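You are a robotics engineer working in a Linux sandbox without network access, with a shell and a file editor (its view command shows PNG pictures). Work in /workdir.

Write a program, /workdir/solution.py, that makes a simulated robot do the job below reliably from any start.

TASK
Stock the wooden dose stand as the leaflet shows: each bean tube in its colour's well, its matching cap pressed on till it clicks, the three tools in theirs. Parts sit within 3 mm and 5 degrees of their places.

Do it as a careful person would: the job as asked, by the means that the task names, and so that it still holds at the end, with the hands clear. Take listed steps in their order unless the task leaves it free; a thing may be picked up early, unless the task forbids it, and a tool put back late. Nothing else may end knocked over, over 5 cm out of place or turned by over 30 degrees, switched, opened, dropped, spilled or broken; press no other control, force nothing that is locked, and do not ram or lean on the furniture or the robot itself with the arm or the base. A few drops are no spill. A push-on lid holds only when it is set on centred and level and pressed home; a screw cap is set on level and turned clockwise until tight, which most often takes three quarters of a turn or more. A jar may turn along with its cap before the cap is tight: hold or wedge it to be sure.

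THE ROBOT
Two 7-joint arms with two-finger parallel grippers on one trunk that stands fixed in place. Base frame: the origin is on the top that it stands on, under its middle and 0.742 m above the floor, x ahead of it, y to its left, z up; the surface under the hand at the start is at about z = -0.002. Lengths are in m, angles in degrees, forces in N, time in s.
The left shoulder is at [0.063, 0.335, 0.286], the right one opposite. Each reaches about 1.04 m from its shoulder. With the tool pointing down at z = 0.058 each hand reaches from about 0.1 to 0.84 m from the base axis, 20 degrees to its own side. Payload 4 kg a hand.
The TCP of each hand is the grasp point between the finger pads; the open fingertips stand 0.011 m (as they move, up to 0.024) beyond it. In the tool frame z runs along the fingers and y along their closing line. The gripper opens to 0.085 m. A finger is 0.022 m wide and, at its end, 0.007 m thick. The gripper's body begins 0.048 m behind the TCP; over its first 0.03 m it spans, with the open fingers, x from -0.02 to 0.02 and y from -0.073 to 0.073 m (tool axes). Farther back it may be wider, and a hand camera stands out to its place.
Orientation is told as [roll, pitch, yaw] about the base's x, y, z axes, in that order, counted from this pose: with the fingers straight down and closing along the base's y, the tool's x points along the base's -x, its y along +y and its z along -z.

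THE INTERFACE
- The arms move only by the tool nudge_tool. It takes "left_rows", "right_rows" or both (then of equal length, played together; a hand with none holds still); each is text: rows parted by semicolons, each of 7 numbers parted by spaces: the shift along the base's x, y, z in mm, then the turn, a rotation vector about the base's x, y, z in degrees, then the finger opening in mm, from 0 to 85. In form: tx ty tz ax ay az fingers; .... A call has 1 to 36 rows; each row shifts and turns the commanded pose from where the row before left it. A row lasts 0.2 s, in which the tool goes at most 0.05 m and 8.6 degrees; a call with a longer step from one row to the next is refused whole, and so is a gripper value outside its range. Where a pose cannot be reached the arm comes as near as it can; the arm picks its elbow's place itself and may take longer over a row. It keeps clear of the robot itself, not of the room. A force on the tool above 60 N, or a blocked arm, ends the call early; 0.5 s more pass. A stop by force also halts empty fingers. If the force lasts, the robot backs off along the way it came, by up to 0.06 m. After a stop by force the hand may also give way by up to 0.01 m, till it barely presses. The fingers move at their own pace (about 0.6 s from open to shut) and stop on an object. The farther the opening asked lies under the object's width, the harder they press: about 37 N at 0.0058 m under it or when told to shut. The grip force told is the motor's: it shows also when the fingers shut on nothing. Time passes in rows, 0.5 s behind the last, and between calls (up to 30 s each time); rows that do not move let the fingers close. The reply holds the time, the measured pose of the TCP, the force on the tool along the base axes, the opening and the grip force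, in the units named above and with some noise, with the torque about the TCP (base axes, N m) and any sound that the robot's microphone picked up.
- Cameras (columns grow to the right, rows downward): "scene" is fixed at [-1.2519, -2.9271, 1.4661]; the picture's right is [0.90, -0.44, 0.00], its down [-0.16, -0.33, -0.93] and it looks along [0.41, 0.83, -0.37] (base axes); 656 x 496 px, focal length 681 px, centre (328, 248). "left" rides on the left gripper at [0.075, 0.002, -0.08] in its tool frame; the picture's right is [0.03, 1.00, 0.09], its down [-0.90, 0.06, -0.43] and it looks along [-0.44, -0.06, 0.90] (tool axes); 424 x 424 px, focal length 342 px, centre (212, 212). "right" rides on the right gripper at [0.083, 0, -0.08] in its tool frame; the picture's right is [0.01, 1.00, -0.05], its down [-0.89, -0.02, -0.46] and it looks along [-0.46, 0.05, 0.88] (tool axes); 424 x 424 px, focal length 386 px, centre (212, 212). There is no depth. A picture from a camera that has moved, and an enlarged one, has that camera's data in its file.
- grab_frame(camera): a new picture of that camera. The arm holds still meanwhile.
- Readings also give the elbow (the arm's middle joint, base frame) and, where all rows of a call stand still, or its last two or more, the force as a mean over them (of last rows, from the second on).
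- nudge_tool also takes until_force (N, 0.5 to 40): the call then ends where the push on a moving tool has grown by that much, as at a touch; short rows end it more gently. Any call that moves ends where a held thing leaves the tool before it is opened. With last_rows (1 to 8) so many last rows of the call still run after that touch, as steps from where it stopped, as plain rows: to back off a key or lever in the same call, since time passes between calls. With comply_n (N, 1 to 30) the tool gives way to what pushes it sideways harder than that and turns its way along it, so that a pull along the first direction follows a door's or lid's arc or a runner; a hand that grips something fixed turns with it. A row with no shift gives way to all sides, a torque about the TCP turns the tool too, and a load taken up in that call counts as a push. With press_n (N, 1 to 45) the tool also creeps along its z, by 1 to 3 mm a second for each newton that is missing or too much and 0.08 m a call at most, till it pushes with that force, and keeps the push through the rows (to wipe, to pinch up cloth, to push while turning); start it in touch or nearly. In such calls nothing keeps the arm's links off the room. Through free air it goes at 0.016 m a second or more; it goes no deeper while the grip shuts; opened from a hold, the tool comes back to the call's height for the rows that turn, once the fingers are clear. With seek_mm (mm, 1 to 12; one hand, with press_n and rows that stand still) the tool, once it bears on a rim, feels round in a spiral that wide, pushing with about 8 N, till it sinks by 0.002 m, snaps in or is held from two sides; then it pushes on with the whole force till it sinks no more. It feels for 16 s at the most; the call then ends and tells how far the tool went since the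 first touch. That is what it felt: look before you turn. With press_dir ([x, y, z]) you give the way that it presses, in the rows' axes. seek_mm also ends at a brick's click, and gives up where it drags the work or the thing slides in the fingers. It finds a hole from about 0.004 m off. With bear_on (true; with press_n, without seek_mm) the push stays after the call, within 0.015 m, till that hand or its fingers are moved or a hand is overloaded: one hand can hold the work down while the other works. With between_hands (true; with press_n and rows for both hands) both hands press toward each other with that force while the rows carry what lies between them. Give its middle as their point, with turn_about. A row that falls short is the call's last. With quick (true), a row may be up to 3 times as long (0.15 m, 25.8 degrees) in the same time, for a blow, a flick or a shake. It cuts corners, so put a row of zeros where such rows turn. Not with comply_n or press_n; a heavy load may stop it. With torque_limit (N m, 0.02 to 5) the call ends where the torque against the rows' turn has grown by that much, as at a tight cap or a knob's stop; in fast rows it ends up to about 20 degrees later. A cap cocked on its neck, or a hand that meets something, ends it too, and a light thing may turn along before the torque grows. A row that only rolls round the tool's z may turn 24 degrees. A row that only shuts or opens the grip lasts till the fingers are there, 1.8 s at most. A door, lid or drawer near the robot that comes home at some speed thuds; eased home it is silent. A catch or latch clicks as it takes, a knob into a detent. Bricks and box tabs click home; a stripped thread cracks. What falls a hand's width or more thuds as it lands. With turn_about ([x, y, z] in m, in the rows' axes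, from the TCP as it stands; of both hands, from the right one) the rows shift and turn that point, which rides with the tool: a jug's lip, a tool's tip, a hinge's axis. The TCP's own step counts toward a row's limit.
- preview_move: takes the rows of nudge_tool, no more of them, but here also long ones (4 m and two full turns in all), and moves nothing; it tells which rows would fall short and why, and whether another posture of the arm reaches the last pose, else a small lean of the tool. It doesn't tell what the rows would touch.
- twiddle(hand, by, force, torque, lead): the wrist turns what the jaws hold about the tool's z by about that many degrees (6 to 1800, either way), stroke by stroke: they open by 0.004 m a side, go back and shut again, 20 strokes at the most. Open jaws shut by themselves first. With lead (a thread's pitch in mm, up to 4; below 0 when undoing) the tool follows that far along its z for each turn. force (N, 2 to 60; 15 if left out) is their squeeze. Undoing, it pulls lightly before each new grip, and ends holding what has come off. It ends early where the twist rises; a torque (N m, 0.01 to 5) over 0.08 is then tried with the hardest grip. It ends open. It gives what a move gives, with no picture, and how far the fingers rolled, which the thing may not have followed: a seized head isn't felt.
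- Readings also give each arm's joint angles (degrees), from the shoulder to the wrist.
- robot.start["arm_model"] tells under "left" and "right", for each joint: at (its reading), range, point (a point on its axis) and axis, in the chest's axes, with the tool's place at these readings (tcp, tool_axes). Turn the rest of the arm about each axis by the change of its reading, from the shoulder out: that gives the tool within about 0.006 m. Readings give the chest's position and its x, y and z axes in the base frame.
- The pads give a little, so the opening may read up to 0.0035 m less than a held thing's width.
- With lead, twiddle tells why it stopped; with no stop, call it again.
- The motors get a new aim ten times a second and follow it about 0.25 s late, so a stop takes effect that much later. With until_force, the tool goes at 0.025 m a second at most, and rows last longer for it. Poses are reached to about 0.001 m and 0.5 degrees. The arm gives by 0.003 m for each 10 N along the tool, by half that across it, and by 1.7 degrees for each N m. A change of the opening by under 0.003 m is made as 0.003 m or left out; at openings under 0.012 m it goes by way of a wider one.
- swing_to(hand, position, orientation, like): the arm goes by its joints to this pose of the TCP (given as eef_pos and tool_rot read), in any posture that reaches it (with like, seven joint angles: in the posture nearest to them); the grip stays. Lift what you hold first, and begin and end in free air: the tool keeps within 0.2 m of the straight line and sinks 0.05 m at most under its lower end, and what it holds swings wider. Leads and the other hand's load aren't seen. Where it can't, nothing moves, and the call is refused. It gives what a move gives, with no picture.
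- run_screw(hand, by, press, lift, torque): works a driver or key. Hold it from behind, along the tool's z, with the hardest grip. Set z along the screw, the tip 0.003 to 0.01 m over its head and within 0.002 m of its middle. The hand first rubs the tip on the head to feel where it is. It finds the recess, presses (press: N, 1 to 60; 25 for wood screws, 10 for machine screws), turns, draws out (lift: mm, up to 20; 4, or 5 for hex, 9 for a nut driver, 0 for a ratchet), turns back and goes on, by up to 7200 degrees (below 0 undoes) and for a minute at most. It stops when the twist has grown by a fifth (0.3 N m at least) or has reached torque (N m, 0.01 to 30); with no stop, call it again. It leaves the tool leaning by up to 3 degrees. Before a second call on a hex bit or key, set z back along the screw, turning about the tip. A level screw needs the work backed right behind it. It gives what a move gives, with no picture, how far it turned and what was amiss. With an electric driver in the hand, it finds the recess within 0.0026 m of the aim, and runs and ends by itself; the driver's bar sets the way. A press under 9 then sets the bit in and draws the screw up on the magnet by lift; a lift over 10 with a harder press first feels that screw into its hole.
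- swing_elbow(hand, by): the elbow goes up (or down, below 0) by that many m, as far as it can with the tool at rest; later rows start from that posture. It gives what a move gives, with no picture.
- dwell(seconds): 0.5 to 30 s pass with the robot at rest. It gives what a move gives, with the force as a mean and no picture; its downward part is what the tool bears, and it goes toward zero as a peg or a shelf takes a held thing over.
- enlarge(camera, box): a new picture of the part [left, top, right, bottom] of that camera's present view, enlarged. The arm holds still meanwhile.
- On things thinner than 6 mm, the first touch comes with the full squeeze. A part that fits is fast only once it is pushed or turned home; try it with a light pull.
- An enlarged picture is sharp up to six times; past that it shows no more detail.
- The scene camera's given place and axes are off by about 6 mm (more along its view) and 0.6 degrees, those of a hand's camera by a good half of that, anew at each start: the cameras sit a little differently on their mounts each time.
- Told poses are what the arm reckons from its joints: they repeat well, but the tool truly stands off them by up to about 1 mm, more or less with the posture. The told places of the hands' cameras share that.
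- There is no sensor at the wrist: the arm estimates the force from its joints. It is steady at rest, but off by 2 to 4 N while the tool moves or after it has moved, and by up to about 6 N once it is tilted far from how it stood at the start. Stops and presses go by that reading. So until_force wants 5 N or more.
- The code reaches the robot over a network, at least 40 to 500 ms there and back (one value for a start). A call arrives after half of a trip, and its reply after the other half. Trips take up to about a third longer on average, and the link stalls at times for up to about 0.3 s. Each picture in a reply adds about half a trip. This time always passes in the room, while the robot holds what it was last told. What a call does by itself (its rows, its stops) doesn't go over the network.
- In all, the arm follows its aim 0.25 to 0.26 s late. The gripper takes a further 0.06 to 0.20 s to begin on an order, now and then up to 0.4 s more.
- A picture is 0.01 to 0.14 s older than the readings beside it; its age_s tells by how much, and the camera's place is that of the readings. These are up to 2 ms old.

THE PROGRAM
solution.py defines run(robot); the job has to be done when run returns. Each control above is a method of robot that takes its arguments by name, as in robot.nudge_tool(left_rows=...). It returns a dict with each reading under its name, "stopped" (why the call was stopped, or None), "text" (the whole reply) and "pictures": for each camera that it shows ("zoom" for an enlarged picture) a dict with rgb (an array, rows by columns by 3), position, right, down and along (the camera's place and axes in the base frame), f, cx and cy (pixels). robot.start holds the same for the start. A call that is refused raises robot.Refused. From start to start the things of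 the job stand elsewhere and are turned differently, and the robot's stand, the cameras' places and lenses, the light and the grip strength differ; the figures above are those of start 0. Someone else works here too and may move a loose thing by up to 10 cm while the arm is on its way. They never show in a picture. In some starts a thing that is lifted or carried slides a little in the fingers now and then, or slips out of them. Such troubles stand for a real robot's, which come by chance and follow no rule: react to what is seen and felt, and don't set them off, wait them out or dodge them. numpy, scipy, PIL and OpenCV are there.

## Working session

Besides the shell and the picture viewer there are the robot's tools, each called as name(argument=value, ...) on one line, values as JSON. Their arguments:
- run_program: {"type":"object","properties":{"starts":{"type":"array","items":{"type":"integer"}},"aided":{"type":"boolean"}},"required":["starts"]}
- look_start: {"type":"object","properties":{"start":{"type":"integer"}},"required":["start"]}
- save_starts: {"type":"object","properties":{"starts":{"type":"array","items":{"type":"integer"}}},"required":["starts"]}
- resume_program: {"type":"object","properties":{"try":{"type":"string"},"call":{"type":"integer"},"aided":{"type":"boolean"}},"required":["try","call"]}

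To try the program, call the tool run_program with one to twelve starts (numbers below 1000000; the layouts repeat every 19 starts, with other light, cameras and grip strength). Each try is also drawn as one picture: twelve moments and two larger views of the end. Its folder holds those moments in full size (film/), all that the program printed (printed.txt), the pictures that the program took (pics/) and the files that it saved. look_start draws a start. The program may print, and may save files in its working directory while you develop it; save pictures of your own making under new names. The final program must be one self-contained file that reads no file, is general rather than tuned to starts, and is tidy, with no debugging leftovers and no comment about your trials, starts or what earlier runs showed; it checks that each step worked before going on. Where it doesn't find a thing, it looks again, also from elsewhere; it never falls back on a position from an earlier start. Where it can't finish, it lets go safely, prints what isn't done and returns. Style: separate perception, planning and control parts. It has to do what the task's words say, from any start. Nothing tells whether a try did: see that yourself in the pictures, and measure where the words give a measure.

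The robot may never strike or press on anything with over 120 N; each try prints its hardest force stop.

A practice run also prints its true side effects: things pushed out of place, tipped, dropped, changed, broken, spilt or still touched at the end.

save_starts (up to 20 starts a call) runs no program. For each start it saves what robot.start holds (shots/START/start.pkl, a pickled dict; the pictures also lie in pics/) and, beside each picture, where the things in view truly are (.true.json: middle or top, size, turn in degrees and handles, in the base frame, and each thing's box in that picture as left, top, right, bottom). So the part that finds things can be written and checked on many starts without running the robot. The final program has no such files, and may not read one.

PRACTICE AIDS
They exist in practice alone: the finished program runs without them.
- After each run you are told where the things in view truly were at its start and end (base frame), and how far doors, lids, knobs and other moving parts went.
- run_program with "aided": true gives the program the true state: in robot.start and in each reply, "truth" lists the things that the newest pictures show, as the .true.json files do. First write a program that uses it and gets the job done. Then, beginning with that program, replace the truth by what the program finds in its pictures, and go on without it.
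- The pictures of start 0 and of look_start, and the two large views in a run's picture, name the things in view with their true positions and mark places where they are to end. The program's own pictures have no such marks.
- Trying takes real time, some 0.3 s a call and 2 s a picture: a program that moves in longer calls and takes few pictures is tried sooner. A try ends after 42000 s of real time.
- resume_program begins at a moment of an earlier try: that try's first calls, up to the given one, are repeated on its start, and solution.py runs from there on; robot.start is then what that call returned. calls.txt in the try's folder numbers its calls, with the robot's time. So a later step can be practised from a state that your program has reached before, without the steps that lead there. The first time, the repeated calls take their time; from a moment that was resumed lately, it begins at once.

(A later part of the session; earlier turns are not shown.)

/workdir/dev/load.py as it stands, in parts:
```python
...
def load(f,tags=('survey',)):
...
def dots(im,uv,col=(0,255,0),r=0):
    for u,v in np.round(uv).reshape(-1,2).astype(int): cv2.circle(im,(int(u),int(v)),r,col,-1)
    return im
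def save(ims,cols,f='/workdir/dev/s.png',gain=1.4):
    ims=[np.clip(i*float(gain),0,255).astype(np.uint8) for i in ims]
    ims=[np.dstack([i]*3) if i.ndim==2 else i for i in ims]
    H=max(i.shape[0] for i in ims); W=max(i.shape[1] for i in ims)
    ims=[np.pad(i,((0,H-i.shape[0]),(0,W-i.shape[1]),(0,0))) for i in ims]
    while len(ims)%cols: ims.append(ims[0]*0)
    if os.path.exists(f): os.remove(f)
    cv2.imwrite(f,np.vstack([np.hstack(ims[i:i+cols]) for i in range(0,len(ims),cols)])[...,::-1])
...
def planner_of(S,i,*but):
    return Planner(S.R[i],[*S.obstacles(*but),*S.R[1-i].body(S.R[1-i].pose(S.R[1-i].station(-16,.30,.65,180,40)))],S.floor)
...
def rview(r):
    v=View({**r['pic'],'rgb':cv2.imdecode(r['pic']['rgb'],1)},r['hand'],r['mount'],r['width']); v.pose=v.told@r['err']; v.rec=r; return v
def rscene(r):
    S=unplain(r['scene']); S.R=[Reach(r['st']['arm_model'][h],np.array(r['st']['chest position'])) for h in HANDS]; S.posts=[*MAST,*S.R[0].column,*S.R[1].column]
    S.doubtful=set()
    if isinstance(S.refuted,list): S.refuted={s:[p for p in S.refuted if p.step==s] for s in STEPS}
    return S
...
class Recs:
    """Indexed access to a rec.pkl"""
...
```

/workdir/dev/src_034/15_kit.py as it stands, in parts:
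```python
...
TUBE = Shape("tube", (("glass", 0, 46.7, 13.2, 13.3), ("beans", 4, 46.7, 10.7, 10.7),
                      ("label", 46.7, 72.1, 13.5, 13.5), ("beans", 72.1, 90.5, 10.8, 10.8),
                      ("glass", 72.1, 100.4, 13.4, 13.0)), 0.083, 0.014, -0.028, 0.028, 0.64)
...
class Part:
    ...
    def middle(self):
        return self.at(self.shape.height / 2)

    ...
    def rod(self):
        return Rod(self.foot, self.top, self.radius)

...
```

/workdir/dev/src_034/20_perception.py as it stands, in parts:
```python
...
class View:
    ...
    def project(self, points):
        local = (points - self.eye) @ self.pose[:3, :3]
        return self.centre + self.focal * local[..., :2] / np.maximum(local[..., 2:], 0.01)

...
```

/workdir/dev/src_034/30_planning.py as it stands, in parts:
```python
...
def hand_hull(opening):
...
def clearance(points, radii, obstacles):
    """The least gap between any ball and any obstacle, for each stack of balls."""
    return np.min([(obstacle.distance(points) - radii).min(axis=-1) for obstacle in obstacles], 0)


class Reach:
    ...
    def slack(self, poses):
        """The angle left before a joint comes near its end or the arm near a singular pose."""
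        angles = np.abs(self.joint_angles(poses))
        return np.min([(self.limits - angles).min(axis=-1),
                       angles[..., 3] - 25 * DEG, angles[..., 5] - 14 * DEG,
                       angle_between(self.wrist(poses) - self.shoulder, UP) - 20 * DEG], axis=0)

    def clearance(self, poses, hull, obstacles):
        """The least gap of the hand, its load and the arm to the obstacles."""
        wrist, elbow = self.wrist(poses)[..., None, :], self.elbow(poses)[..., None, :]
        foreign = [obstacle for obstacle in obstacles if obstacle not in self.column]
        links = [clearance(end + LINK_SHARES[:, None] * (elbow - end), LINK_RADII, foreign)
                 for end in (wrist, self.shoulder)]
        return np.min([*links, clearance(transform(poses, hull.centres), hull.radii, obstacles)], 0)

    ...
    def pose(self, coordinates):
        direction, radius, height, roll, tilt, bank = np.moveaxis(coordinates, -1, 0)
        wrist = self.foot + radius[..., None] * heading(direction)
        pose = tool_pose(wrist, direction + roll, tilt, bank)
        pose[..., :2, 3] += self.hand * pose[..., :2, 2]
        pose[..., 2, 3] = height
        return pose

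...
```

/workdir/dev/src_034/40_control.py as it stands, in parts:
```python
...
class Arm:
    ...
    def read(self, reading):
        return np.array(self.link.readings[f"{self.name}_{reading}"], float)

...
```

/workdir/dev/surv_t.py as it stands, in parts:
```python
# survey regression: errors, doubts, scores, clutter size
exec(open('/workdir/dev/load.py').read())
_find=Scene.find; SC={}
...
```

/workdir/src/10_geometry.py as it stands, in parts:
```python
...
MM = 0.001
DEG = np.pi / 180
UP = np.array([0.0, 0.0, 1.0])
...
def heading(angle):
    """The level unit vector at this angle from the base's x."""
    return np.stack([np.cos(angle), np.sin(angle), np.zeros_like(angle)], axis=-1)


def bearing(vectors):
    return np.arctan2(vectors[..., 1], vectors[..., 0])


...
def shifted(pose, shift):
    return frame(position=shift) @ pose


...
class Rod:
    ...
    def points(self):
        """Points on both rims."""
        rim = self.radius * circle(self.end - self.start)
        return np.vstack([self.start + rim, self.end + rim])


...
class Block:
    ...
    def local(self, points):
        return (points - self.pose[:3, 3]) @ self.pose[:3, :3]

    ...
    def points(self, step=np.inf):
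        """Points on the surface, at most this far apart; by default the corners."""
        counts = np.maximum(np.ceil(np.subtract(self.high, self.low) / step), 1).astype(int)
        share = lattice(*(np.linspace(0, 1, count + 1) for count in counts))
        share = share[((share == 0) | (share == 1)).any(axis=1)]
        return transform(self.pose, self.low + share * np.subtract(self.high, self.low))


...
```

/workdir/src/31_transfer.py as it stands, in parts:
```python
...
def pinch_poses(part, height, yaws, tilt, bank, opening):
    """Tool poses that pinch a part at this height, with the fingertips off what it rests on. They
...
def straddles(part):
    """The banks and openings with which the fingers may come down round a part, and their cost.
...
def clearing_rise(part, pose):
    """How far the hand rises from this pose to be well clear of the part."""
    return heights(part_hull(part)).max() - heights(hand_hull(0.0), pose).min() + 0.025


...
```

```bash
cd /workdir && grep -v "^ *swing\|drift\|^complete" runs/035_start189/log.txt | cut -c1-190 | sed -n '5,70p'; grep "SURVEY" runs/035_start173/log.txt;  grep "examine.*True\|drag\|stroke" runs/035_start173/log.txt | head -5 | cut -c1-170; grep "examine.*True\|stroke\|feel" runs/035_start149/log.txt | head -12 | cut -c1-170;  grep -B3 -A3 "not where\|not seen" runs/035_start172/log.txt | cut -c1-190
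```

```text
  SURVEY corner [0.727 0.459] 3.5 leaf 2 hold 1 missing [] doubt [] off {}
  approach -> left [-162.    0.    0.] m2.49 o0.000
  DEVTOPPLE tube1@[0.563 0.258 0.05 ] ax[0. 0. 1.] [ 0.473 -0.881  0.   ]
  search tube1 t=307/262
    find v23-26 0.91 tube1@[0.652 0.239 0.012] ax[ 0.57 -0.82  0.  ] true-seen [-2.2  1.2  0.9] tilt 88 2s
    examine tube1 v27-28 True 1.08 tube1@[0.652 0.239 0.012] ax[ 0.56 -0.83  0.  ] true-seen [-2.   1.1  1.3] tilt 88
  fetch tube1 t=362/310
    approach -> left [-56. -24.   0.] m-1.67 o0.046
    follow tube1 v29-29 False 0.32 moved [0. 0. 0.] true-seen [-2.   1.1  1.3] tilt 88 [ 0.56  -0.828  0.005]
orange tube: it is not where it was
  examine tube1 v30-31 True 1.10 tube1@[0.652 0.239 0.012] ax[ 0.56 -0.83  0.  ] true-seen [-1.8  1.   0.8] tilt 88
  fetch tube1 t=393/337
    approach -> left [-56. -24.   0.] m-1.68 o0.046
    follow tube1 v32-32 False 0.32 moved [0. 0. 0.] true-seen [-1.8  1.   0.8] tilt 88 [ 0.561 -0.828  0.002]
orange tube: it is not where it was
  examine tube1 v33-34 True 1.11 tube1@[0.652 0.239 0.012] ax[ 0.56 -0.83  0.  ] true-seen [-1.6  1.   1. ] tilt 88
  fetch tube1 t=423/368
    approach -> left [-56. -24.   0.] m-1.74 o0.046
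    follow tube1 v35-35 False 0.38 moved [0. 0. 0.] true-seen [-1.6  1.   1. ] tilt 88 [ 0.562 -0.827  0.004]
orange tube: it is not where it was
  examine tube1 v36-37 True 1.11 tube1@[0.652 0.239 0.012] ax[ 0.56 -0.83  0.  ] true-seen [-1.6  1.   0.9] tilt 88
  tour t=473/411
  find v38-51 0.62 tube1@[0.652 0.238 0.012] ax[ 0.58 -0.82  0.01] true-seen [-1.9  1.7  1.2] tilt 88 17s
  examine tube1 v52-53 True 1.03 tube1@[0.652 0.239 0.012] ax[ 0.56 -0.83  0.  ] true-seen [-1.8  1.   1.1] tilt 88
  fetch tube1 t=591/526
    approach -> left [-56. -24.   0.] m-2.12 o0.036
    follow tube1 v54-54 True 0.43 moved [ 0.7 -0.9  0.2] true-seen [-2.5  2.   0.8] tilt 88 [ 0.568 -0.823  0.002]
  insert t=615/542
    approach -> 
  insert -> False
  lay_over t=615/542
    approach -> 
    feel True off [ 0.3 -0.4 30.4]
orange tube: there is no way to a free spot
  examine tube1 v55-56 True 1.05 tube1@[0.651 0.238 0.012] ax[ 0.56 -0.83  0.01] true-seen [-1.9  1.1  1.4] tilt 88
  fetch tube1 t=667/664
    approach -> left [-56. -24.  -0.] m-1.08 o0.046
    follow tube1 v57-57 True 0.47 moved [ 0.9 -1.   0.2] true-seen [-2.8  2.1  1.2] tilt 88 [ 0.566 -0.824  0.007]
  insert t=691/678
    approach -> 
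  insert -> False
  lay_over t=691/678
    approach -> 
    feel True off [ 1.   0.4 29.6]
orange tube: there is no way to a free spot
  examine tube1 v58-59 True 1.08 tube1@[0.653 0.239 0.012] ax[ 0.56 -0.83  0.  ] true-seen [-2.1  1.8  1. ] tilt 88
  fetch tube1 t=743/802
    approach -> left [-56. -12.  -0.] m-1.54 o0.046
    follow tube1 v60-60 True 0.98 moved [-0.1 -0.2  0.2] true-seen [-2.   2.   0.8] tilt 88 [ 0.566 -0.825  0.003]
  insert t=762/814
    approach -> 
  insert -> False
  lay_over t=762/814
    approach -> left [-102.  -12.    0.] m1.87 o0.036
    feel True off [-0.3 -0.6 30.1]
  examine tube1 v61-64 True 1.00 tube1@[ 0.207 -0.316  0.012] ax[-0.21 -0.98  0.  ] true-seen [0.3 0.8 0.3] tilt 90
  fetch tube1 t=869/940
    approach -> right [ 78. -45.   0.] m0.91 o0.046
    follow tube1 v65-65 True 1.00 moved [0.4 1.5 0. ] true-seen [-0.1 -0.6  0.3] tilt 90 [-0.216 -0.976  0.004]
  insert t=899/959
    approach -> right [-168.   45.    0.] m1.28 o0.036
    sight v66  true-seen [-0.5  0.   0.5] tilt 1 foot-seat [ 0.1  0.3 67.3]
    approach -> right [-168.   45.    0.] m1.28 o0.036
    feel True off [ 0.  -0.1  6.7]
    follow tube1 v67-67 True 0.85 moved [-0.7 -0.2  0. ] true-seen [ 1.2 -0.2 -0.2] tilt 0 
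follow mister7 v68-71 False 0.09 moved [0. 0. 0.] true-seen [-1.2  0.4  0.5] tilt 0 
  SURVEY corner [0.661 0.425] 3.0 leaf 2 hold 1 missing [] doubt [] off {'tube3': 3, 'tube4': 4, 'tube5': 4, 'tube6': 3, 'brush8': 3, 'mister7': 3, 'funnel9': 4}
    examine tube6 v55-60 True 1.09 tube6@[0.552 0.143 0.008] ax[-0.26 -0.96  0.  ] true-seen [1.6 1.  1.8] tilt 90
  drag tube6 t=798/737
  drag -> False
  examine tube6 v61-64 True 1.10 tube6@[0.552 0.143 0.007] ax[-0.26 -0.97  0.  ] true-seen [1.6 1.3 2.5] tilt 90
  drag tube6 t=854/876
  feel True off [-0.1 -0.2 20.5]
  feel True off [ 0.6  0.5 20.1]
    examine tube2 v43-46 True 0.92 tube2@[0.571 0.118 0.012] ax[ 0.16 -0.99 -0.03] true-seen [-0.7  0.9 -0.2] tilt 90
    approach -> left [-81. -24.  -0.] m-1.26 o0.000 stroke [0.018 0.003 0.   ]
    feel True off [1.  0.8 6.5]
  examine tube2 v47-50 True 0.92 tube2@[0.576 0.116 0.012] ax[ 0.16 -0.99 -0.02] true-seen [-0.3  0.6 -0.2] tilt 90
    approach -> left [-81. -24.  -0.] m-1.26 o0.000 stroke [0.018 0.003 0.   ]
    feel True off [0.  0.5 7. ]
  examine tube2 v51-54 True 0.98 tube2@[0.587 0.114 0.01 ] ax[ 0.16 -0.99 -0.01] true-seen [-0.4  2.1  1.7] tilt 90
  examine tube2 v55-58 True 0.94 tube2@[0.587 0.115 0.013] ax[ 0.17 -0.99 -0.03] true-seen [-0.   0.6 -0.6] tilt 90
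  examine tube2 v59-62 True 0.95 tube2@[0.587 0.114 0.01 ] ax[ 0.16 -0.99 -0.  ] true-seen [-0.4  2.3  1.9] tilt 90
  examine tube2 v63-66 True 0.94 tube2@[0.587 0.114 0.01 ] ax[ 0.16 -0.99 -0.  ] true-seen [-0.4  1.9  1.7] tilt 90
  fetch tube6 t=652/610
    approach -> right [-108.  -45.    0.] m0.78 o0.044
    follow tube6 v45-45 False 0.00 moved [0. 0. 0.] true-seen [-14.4  75.7   0.5] tilt 90 [0.313 0.95  0.006]
white tube: it is not where it was
  drift 0.030
  examine tube6 v46-49 True 1.04 tube6@[ 0.14  -0.083  0.008] ax[0.09 1.   0.01] true-seen [-0.4 -0.4  0.7] tilt 90
  examine tube6 v50-53 True 1.00 tube6@[ 0.14  -0.083  0.009] ax[0.09 1.   0.  ] true-seen [-0.4  0.2  0.5] tilt 90
--
    approach -> left [30. 54.  0.] m1.18 o0.034
    feel True off [-0.   0.5  9.1]
    follow tube6 v62-62 True 1.14 moved [2.9 1.4 0. ] true-seen [-3.1 -1.  -0.3] tilt 0 
white tube: it is not seen in its seat
  examine tube6 v63-66 True 1.28 tube6@[0.313 0.076 0.057] ax[ 0. -0.  1.] true-seen [-0.4  0.1 -0.2] tilt 0
complete cap5 t=1011/903
complete cap6 t=1011/903
```

```bash
cd /workdir && cat > /tmp/t12.py <<'E'
exec(open('/workdir/dev/load.py').read())
ims=[]
for n,st in (('035_173',(TUBE,6)),('035_149',(TUBE,2)),('035_189',(TUBE,1))):
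    R=Recs(n); k=0
    for i in range(27,len(R)):
        r=R[i]; S=rscene(r); p=S.parts.get(st); L=S.leaflets[0]
        if p and p.middle[0]>0.53 and p.middle[2]<0.02:
            v=rview(r)
            if k==0: print(n,i,'ends in card',L.local(np.array([p.foot,p.top])).round(3),'left',round(L.high[1],3),'foot x off',((p.foot-L.pose[:3,3])@heading(bearing(L.pose[:3,0]))).round(3))
            im=255*(np.clip(v.rgb,0,255)/255)**0.6; dots(im,v.project(p.rod.points())); im=im.astype('u1'); cv2.putText(im,f'{n} {i}',(2,14),0,0.5,(255,255,0),1); ims.append(im); k+=1
            if k==4: break
save(ims,4,gain=1)
E
python3 /tmp/t12.py
```

```text
035_173 55 ends in card [[0.085 0.158 0.065]
 [0.054 0.06  0.048]] left 0.124 foot x off 0.106
035_149 43 ends in card [[0.051 0.221 0.045]
 [0.074 0.121 0.059]] left 0.19 foot x off 0.067
035_189 27 ends in card [[0.078 0.243 0.061]
 [0.125 0.155 0.089]] left 0.158 foot x off 0.098
```

View /workdir/dev/s.png

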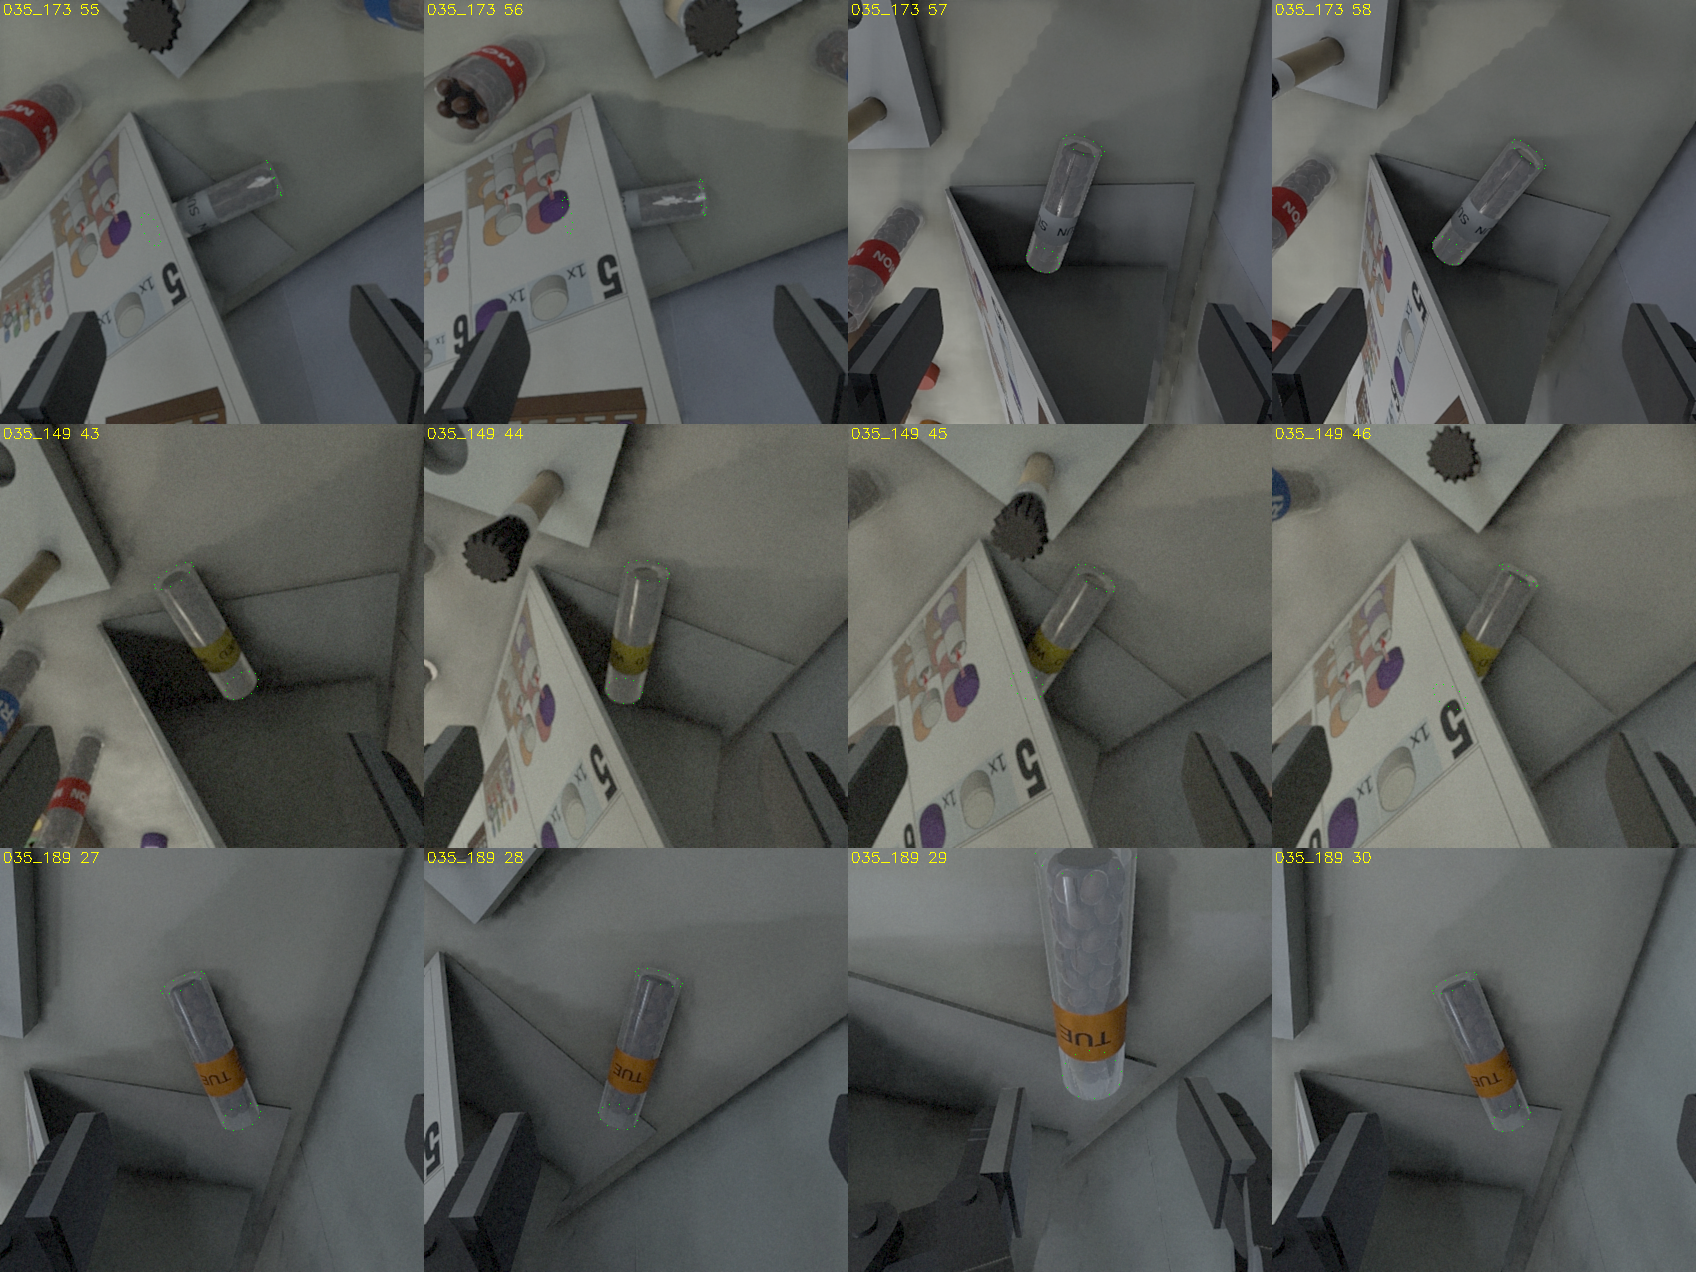

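```bash
cd /workdir && cat > /tmp/t13.py <<'E'
exec(open('/workdir/dev/load.py').read())
for n,st,i in (('035_173',(TUBE,6),62),('035_149',(TUBE,2),47),('035_149',(TUBE,2),60)):
    R=Recs(n); S=rscene(R[i]); p=S.parts[st]; P=planner_of(S,0,st); print(n,p.middle.round(3),S.corner[:2,3])
    nm=lambda o:'leaf' if o in S.leaflets else 'holder' if o in S.holder else type(o).__name__+(str(np.round(o.low,2)[:2]) if isinstance(o,Block) else str(o.start[:2].round(2)) if isinstance(o,Rod) else '')
    for h in (0.012,0.005):
      for tilt in np.array([-12,-18,-24,-30,-36,-45])*DEG:
        for side,yaw in ((1,bearing(p.axis)),(-1,bearing(p.axis)+np.pi)):
          best=None
          for bank,op,c in straddles(p):
            poses=pinch_poses(p,h,np.array([yaw]),side*tilt,bank,op); rise=clearing_rise(p,poses[0]); ways=shifted(poses[:,None],np.linspace(0,rise,4)[:,None]*UP)
            sl=P.reach.slack(ways).min(); g=[P.reach.clearance(ways,hand_hull(round(op,3)),[o]).min() for o in P.obstacles]
            if best is None or min(g)>best[0]: best=(min(g),f'h{h} t{side*tilt/DEG:.0f} b{bank/DEG:.0f} slack {sl/DEG:.0f}',[(nm(o),round(x/MM)) for o,x in zip(P.obstacles,g) if x<0.002])
          if best[0]>-0.03: print('  ',*best[1:])
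E
python3 /tmp/t13.py; sed -n 80,134p src/30_planning.py
```

```text
035_173 [0.552 0.143 0.008] [0.66065432 0.42515864]
fromnumeric.py:86 < fromnumeric.py:3302 < 30_planning.py:65 < 30_planning.py:128 < t13.py:11 ValueError('zero-size array to reduction operation minimum which has no identity')
        self.limits = (np.array(model["range"])[:, 1] - (5, 5, 5, 2, 40, 5, 12)) * DEG
        outward = np.array([UP, joints[5] - joints[3], model["tool_axes"][2]])
        self.senses = np.ones(7)
        self.senses[[0, 4, 6]] = np.sign(dot(np.array(model["axis"])[[0, 4, 6]], outward))
        self.column = (Rod(self.foot, self.shoulder, 0.05),
                       Rod(self.shoulder - 0.07 * UP, self.shoulder + 0.05 * UP, 0.07),
                       Block(frame(position=self.foot), (-0.05, -0.05, 0), (0.05, 0.05, 0.002)))

    def station(self, direction, radius, height, roll, tilt):
        """The coordinates of a station that is given for the left arm, with angles in degrees."""
        side = np.sign(self.foot[1])
        return np.array([side * direction * DEG, radius, height,
                         np.pi + side * (roll - 180) * DEG, tilt * DEG, 0.0])

    def wrist(self, poses):
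        return poses[..., :3, 3] - self.hand * poses[..., :3, 2]

    def elbow(self, poses):
        line = self.wrist(poses) - self.shoulder
        span = norm(line)
        along = (span ** 2 + self.upper_arm ** 2 - self.forearm ** 2) / (2 * span)
        rise = np.sqrt(np.maximum(self.upper_arm ** 2 - along ** 2, 0))
        line = unit(line)
        return (self.shoulder + along[..., None] * line
                + rise[..., None] * unit(UP - line[..., 2:] * line))

    def joint_angles(self, poses):
        wrist, elbow, fingers = self.wrist(poses), self.elbow(poses), poses[..., :3, 2]
        upper_arm, forearm = elbow - self.shoulder, unit(wrist - elbow)
        direction = bearing(wrist - self.foot)
        elbow_axis, wrist_axis = heading(direction + np.pi / 2), np.cross(forearm, fingers)
        return self.senses * np.stack([
            direction, angle_about(elbow_axis, UP, upper_arm), np.zeros_like(direction),
            angle_between(upper_arm, forearm), angle_about(forearm, elbow_axis, wrist_axis),
            angle_between(forearm, fingers), angle_about(fingers, -wrist_axis, poses[..., :3, 1]),
        ], axis=-1)

    def slack(self, poses):
        """The angle left before a joint comes near its end or the arm near a singular pose."""
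        angles = np.abs(self.joint_angles(poses))
        return np.min([(self.limits - angles).min(axis=-1),
                       angles[..., 3] - 25 * DEG, angles[..., 5] - 14 * DEG,
                       angle_between(self.wrist(poses) - self.shoulder, UP) - 20 * DEG], axis=0)

    def clearance(self, poses, hull, obstacles):
        """The least gap of the hand, its load and the arm to the obstacles."""
        wrist, elbow = self.wrist(poses)[..., None, :], self.elbow(poses)[..., None, :]
        foreign = [obstacle for obstacle in obstacles if obstacle not in self.column]
        links = [clearance(end + LINK_SHARES[:, None] * (elbow - end), LINK_RADII, foreign)
                 for end in (wrist, self.shoulder)]
        return np.min([*links, clearance(transform(poses, hull.centres), hull.radii, obstacles)], 0)

    def posture(self, angles):
        """The joints' places and axes, and the tool's pose, at these joint angles."""
        chain, points, axes = frame(), [], []
```

```bash
cd /workdir && sed -i 's/hand_hull(round(op,3)),\[o\])/hand_hull(round(op,3)),[o,MAST[0]])/' /tmp/t13.py && python3 /tmp/t13.py
```

```text
035_173 [0.552 0.143 0.008] [0.66065432 0.42515864]
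   h0.012 t-12 b17 slack 5 [('leaf', -7)]
   h0.012 t12 b14 slack 9 [('leaf', -8)]
   h0.012 t-18 b17 slack 12 [('leaf', -1)]
   h0.012 t18 b14 slack 15 [('leaf', -7)]
   h0.012 t-24 b0 slack 37 [('leaf', -1), ('Block[-0.5   0.01]', 1)]
   h0.012 t24 b0 slack 37 [('leaf', -10), ('Block[-0.5   0.01]', 1)]
   h0.012 t-30 b0 slack 41 [('Block[-0.5   0.01]', -15)]
   h0.012 t30 b0 slack 32 [('leaf', -9), ('Block[-0.5   0.01]', -15)]
   h0.005 t-12 b17 slack 6 [('leaf', -4)]
   h0.005 t12 b17 slack 6 [('leaf', -8)]
   h0.005 t-18 b14 slack 15 [('Block[-0.5   0.01]', 1)]
   h0.005 t18 b17 slack 9 [('leaf', -4), ('Block[-0.5   0.01]', -1)]
   h0.005 t-24 b0 slack 37 [('Block[-0.5   0.01]', -3)]
   h0.005 t24 b0 slack 37 [('leaf', -10), ('Block[-0.5   0.01]', -3)]
   h0.005 t-30 b0 slack 41 [('Block[-0.5   0.01]', -19)]
   h0.005 t30 b0 slack 32 [('leaf', -9), ('Block[-0.5   0.01]', -19)]
035_149 [0.58  0.119 0.012] [0.72983615 0.35970431]
   h0.012 t-12 b17 slack -5 [('leaf', -4), ('Rod[0.5 0.2]', -1)]
   h0.012 t12 b17 slack -5 [('leaf', -8), ('Rod[0.5 0.2]', -1)]
   h0.012 t-18 b-17 slack 44 [('leaf', -2)]
   h0.012 t18 b17 slack -2 [('leaf', -6), ('Rod[0.5 0.2]', -9)]
   h0.012 t-24 b0 slack 22 [('leaf', 0), ('Rod[0.5 0.2]', 1), ('Block[-0.5   0.01]', -1)]
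   h0.012 t24 b14 slack 6 [('leaf', -5), ('Rod[0.5 0.2]', -7)]
   h0.012 t-30 b14 slack 13 [('leaf', 0), ('Rod[0.5 0.2]', -8), ('Block[-0.5   0.01]', -10)]
   h0.012 t30 b14 slack 4 [('leaf', 0), ('Rod[0.5 0.2]', -8), ('Block[-0.5   0.01]', -10)]
   h0.012 t-36 b17 slack 19 [('leaf', 0), ('Rod[0.5 0.2]', -11), ('Rod[0.59 0.31]', -3), ('Block[-0.5   0.01]', -29), ('Block[-2.    0.01]', -2)]
   h0.012 t36 b17 slack -14 [('leaf', 0), ('Rod[0.5 0.2]', -11), ('Block[-0.5   0.01]', -29), ('Block[-2.    0.01]', -2)]
   h0.005 t-12 b-17 slack 42 [('leaf', -6)]
   h0.005 t12 b0 slack 23 [('leaf', -10)]
   h0.005 t-18 b-14 slack 44 []
   h0.005 t18 b14 slack 2 [('leaf', -9), ('Rod[0.5 0.2]', -8)]
   h0.005 t-24 b14 slack 7 [('Rod[0.5 0.2]', -5)]
   h0.005 t24 b14 slack 7 [('leaf', -3), ('Rod[0.5 0.2]', -5)]
   h0.005 t-30 b17 slack 12 [('Rod[0.5 0.2]', -12), ('Block[-0.5   0.01]', -13)]
   h0.005 t30 b17 slack -9 [('Rod[0.5 0.2]', -12), ('Block[-0.5   0.01]', -13)]
035_149 [0.587 0.115 0.013] [0.72983615 0.35970431]
   h0.012 t-12 b14 slack 1 [('leaf', -8)]
   h0.012 t12 b-17 slack 41 [('leaf', -9)]
   h0.012 t-18 b-17 slack 44 [('leaf', -5)]
   h0.012 t18 b17 slack -2 [('leaf', -8), ('Rod[0.5 0.2]', -7)]
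   h0.012 t-24 b0 slack 23 [('leaf', -1), ('Block[-0.5   0.01]', 2)]
   h0.012 t24 b17 slack 4 [('leaf', -8), ('Rod[0.5 0.2]', -8)]
   h0.012 t-30 b14 slack 12 [('leaf', -4), ('Rod[0.5 0.2]', -4), ('Block[-0.5   0.01]', -7)]
   h0.012 t30 b14 slack 6 [('leaf', -6), ('Rod[0.5 0.2]', -4), ('Block[-0.5   0.01]', -7)]
   h0.012 t-36 b17 slack 19 [('holder', 2), ('leaf', 0), ('Rod[0.5 0.2]', -9), ('Rod[0.59 0.31]', -5), ('Block[-0.5   0.01]', -26)]
   h0.012 t36 b17 slack -13 [('leaf', 0), ('Rod[0.5 0.2]', -9), ('Block[-0.5   0.01]', -26)]
   h0.005 t-12 b14 slack 1 [('leaf', -6), ('Rod[0.5 0.2]', 0)]
   h0.005 t12 b14 slack 1 [('leaf', -9), ('Rod[0.5 0.2]', 0)]
   h0.005 t-18 b-17 slack 44 [('leaf', 2), ('Block[-0.5   0.01]', 1)]
   h0.005 t18 b14 slack 2 [('leaf', -8), ('Rod[0.5 0.2]', -5)]
   h0.005 t-24 b0 slack 23 [('Rod[0.5 0.2]', -2), ('Block[-0.5   0.01]', -3)]
   h0.005 t24 b17 slack 4 [('leaf', -4), ('Rod[0.5 0.2]', -7)]
   h0.005 t-30 b17 slack 12 [('Rod[0.5 0.2]', -9), ('Block[-0.5   0.01]', -9)]
   h0.005 t30 b17 slack -7 [('leaf', 1), ('Rod[0.5 0.2]', -9), ('Block[-0.5   0.01]', -9)]
```

```bash
cd /workdir && ls -la src dev && cat dev/build.sh && wc -l src/*
```

```text
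dev:
total 126848
drwxr-xr-x 10 agent agent      4096 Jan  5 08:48 .
drwxr-xr-x  9 agent agent      4096 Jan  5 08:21 ..
-rw-r--r--  1 agent agent       249 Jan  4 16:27 build.sh
drwxr-xr-x  2 agent agent      4096 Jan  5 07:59 cache
-rw-r--r--  1 agent agent      1431 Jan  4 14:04 cal.py
-rw-r--r--  1 agent agent     21246 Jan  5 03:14 cams.pkl
-rw-r--r--  1 agent agent       943 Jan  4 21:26 capdata.py
-rw-r--r--  1 agent agent      2219 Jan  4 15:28 close.py
-rw-r--r--  1 agent agent       727 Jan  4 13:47 cmp.py
-rw-r--r--  1 agent agent      1842 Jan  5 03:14 cover.py
drwxr-xr-x  2 agent agent      4096 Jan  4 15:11 data
-rw-r--r--  1 agent agent       692 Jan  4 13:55 ed.py
-rw-r--r--  1 agent agent      1217 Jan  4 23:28 elbow_run.py
-rw-r--r--  1 agent agent      1273 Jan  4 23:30 elbow_t.py
-rw-r--r--  1 agent agent       712 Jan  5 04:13 ends.py
-rw-r--r--  1 agent agent       661 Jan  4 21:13 ep.py
drwxr-xr-x  2 agent agent      4096 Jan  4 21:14 eps
-rw-r--r--  1 agent agent      1333 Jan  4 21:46 eps_t.py
-rw-r--r--  1 agent agent      1670 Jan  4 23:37 explore_t.py
-rw-r--r--  1 agent agent      1549 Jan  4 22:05 follow_t.py
-rw-r--r--  1 agent agent      1103 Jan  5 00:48 grain_t.py
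-rw-r--r--  1 agent agent      1651 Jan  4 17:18 inhand.py
-rw-r--r--  1 agent agent       888 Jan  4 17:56 ins.py
-rw-r--r--  1 agent agent       152 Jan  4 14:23 lg.sh
-rw-r--r--  1 agent agent      2222 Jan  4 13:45 lib0.py
-rw-r--r--  1 agent agent       331 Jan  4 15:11 lite.py
-rw-r--r--  1 agent agent      7816 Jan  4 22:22 load.py
-rw-r--r--  1 agent agent    843354 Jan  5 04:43 m0.png
-rw-r--r--  1 agent agent    815815 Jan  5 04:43 m1.png
-rw-r--r--  1 agent agent   3662175 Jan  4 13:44 m2.png
-rw-r--r--  1 agent agent      3703 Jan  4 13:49 meas.py
-rw-r--r--  1 agent agent       934 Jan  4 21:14 mkeps.py
-rw-r--r--  1 agent agent       855 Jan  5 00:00 mkroutes.py
-rw-r--r--  1 agent agent       907 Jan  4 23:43 mksights.py
-rw-r--r--  1 agent agent       916 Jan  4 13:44 mont.py
-rw-r--r--  1 agent agent     10252 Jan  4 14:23 phys_run.py
-rw-r--r--  1 agent agent      1770 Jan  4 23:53 plan2.py
-rw-r--r--  1 agent agent      2439 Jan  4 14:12 plantest.py
-rw-r--r--  1 agent agent      2309 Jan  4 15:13 prof.py
-rw-r--r--  1 agent agent      1290 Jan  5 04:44 replay.py
-rw-r--r--  1 agent agent      2881 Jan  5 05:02 restsim.py
-rw-r--r--  1 agent agent     10613 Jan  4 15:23 room.pkl
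-rw-r--r--  1 agent agent       332 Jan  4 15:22 room.py
-rw-r--r--  1 agent agent       561 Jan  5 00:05 route_t.py
-rw-r--r--  1 agent agent    529305 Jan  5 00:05 routes0.pkl
-rw-r--r--  1 agent agent    691257 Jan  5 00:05 routes1.pkl
-rw-r--r--  1 agent agent   3120345 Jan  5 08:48 s.png
-rw-r--r--  1 agent agent      1096 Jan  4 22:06 scene_t.py
-rw-r--r--  1 agent agent       732 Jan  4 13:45 sheet.py
-rw-r--r--  1 agent agent       832 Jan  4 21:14 show.py
-rw-r--r--  1 agent agent 119905863 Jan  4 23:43 sights.pkl
-rw-r--r--  1 agent agent      1107 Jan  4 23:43 slide_t.py
-rw-r--r--  1 agent agent      1303 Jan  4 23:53 sm.py
drwxr-xr-x  2 agent agent      4096 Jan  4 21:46 src_018
drwxr-xr-x  2 agent agent      4096 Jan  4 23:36 src_019
drwxr-xr-x  2 agent agent      4096 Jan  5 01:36 src_024
drwxr-xr-x  2 agent agent      4096 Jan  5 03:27 src_027
drwxr-xr-x  2 agent agent      4096 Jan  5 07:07 src_034
-rw-r--r--  1 agent agent      1344 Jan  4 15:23 srch.py
-rw-r--r--  1 agent agent      1437 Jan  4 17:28 stand_t.py
-rw-r--r--  1 agent agent       767 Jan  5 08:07 surv_t.py
-rw-r--r--  1 agent agent      1984 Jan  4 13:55 survey_run.py
-rw-r--r--  1 agent agent       934 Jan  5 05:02 topsim.py
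-rw-r--r--  1 agent agent       868 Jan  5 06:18 tp.py
-rw-r--r--  1 agent agent     15851 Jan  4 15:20 true.pkl
-rw-r--r--  1 agent agent       117 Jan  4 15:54 two.sh
-rw-r--r--  1 agent agent     12352 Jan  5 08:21 wrap.py

src:
total 140
drwxr-xr-x 2 agent agent  4096 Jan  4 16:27 .
drwxr-xr-x 9 agent agent  4096 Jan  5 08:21 ..
-rw-r--r-- 1 agent agent  8313 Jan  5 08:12 10_geometry.py
-rw-r--r-- 1 agent agent  6377 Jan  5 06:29 15_kit.py
-rw-r--r-- 1 agent agent  5423 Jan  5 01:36 20_perception.py
-rw-r--r-- 1 agent agent  7225 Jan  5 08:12 21_stand.py
-rw-r--r-- 1 agent agent  4866 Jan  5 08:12 22_room.py
-rw-r--r-- 1 agent agent 16200 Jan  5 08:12 23_parts.py
-rw-r--r-- 1 agent agent   898 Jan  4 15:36 24_clutter.py
-rw-r--r-- 1 agent agent 11521 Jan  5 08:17 25_scene.py
-rw-r--r-- 1 agent agent  9617 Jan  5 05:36 30_planning.py
-rw-r--r-- 1 agent agent 12878 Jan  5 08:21 31_transfer.py
-rw-r--r-- 1 agent agent  6417 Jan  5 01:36 40_control.py
-rw-r--r-- 1 agent agent 19711 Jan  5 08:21 50_job.py
# usage: sh dev/build.sh ["DEV.update(...)"]   (no args: final build)
cd /workdir; if [ $# -eq 0 ]; then cat src/*.py > solution.py; else (cat src/*.py dev/wrap.py; echo "$1") > solution.py; fi; python3 -m py_compile solution.py; rm -rf __pycache__
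   225 src/10_geometry.py
   176 src/15_kit.py
   120 src/20_perception.py
   148 src/21_stand.py
   101 src/22_room.py
   306 src/23_parts.py
    16 src/24_clutter.py
   231 src/25_scene.py
   195 src/30_planning.py
   263 src/31_transfer.py
   161 src/40_control.py
   438 src/50_job.py
  2380 total
```

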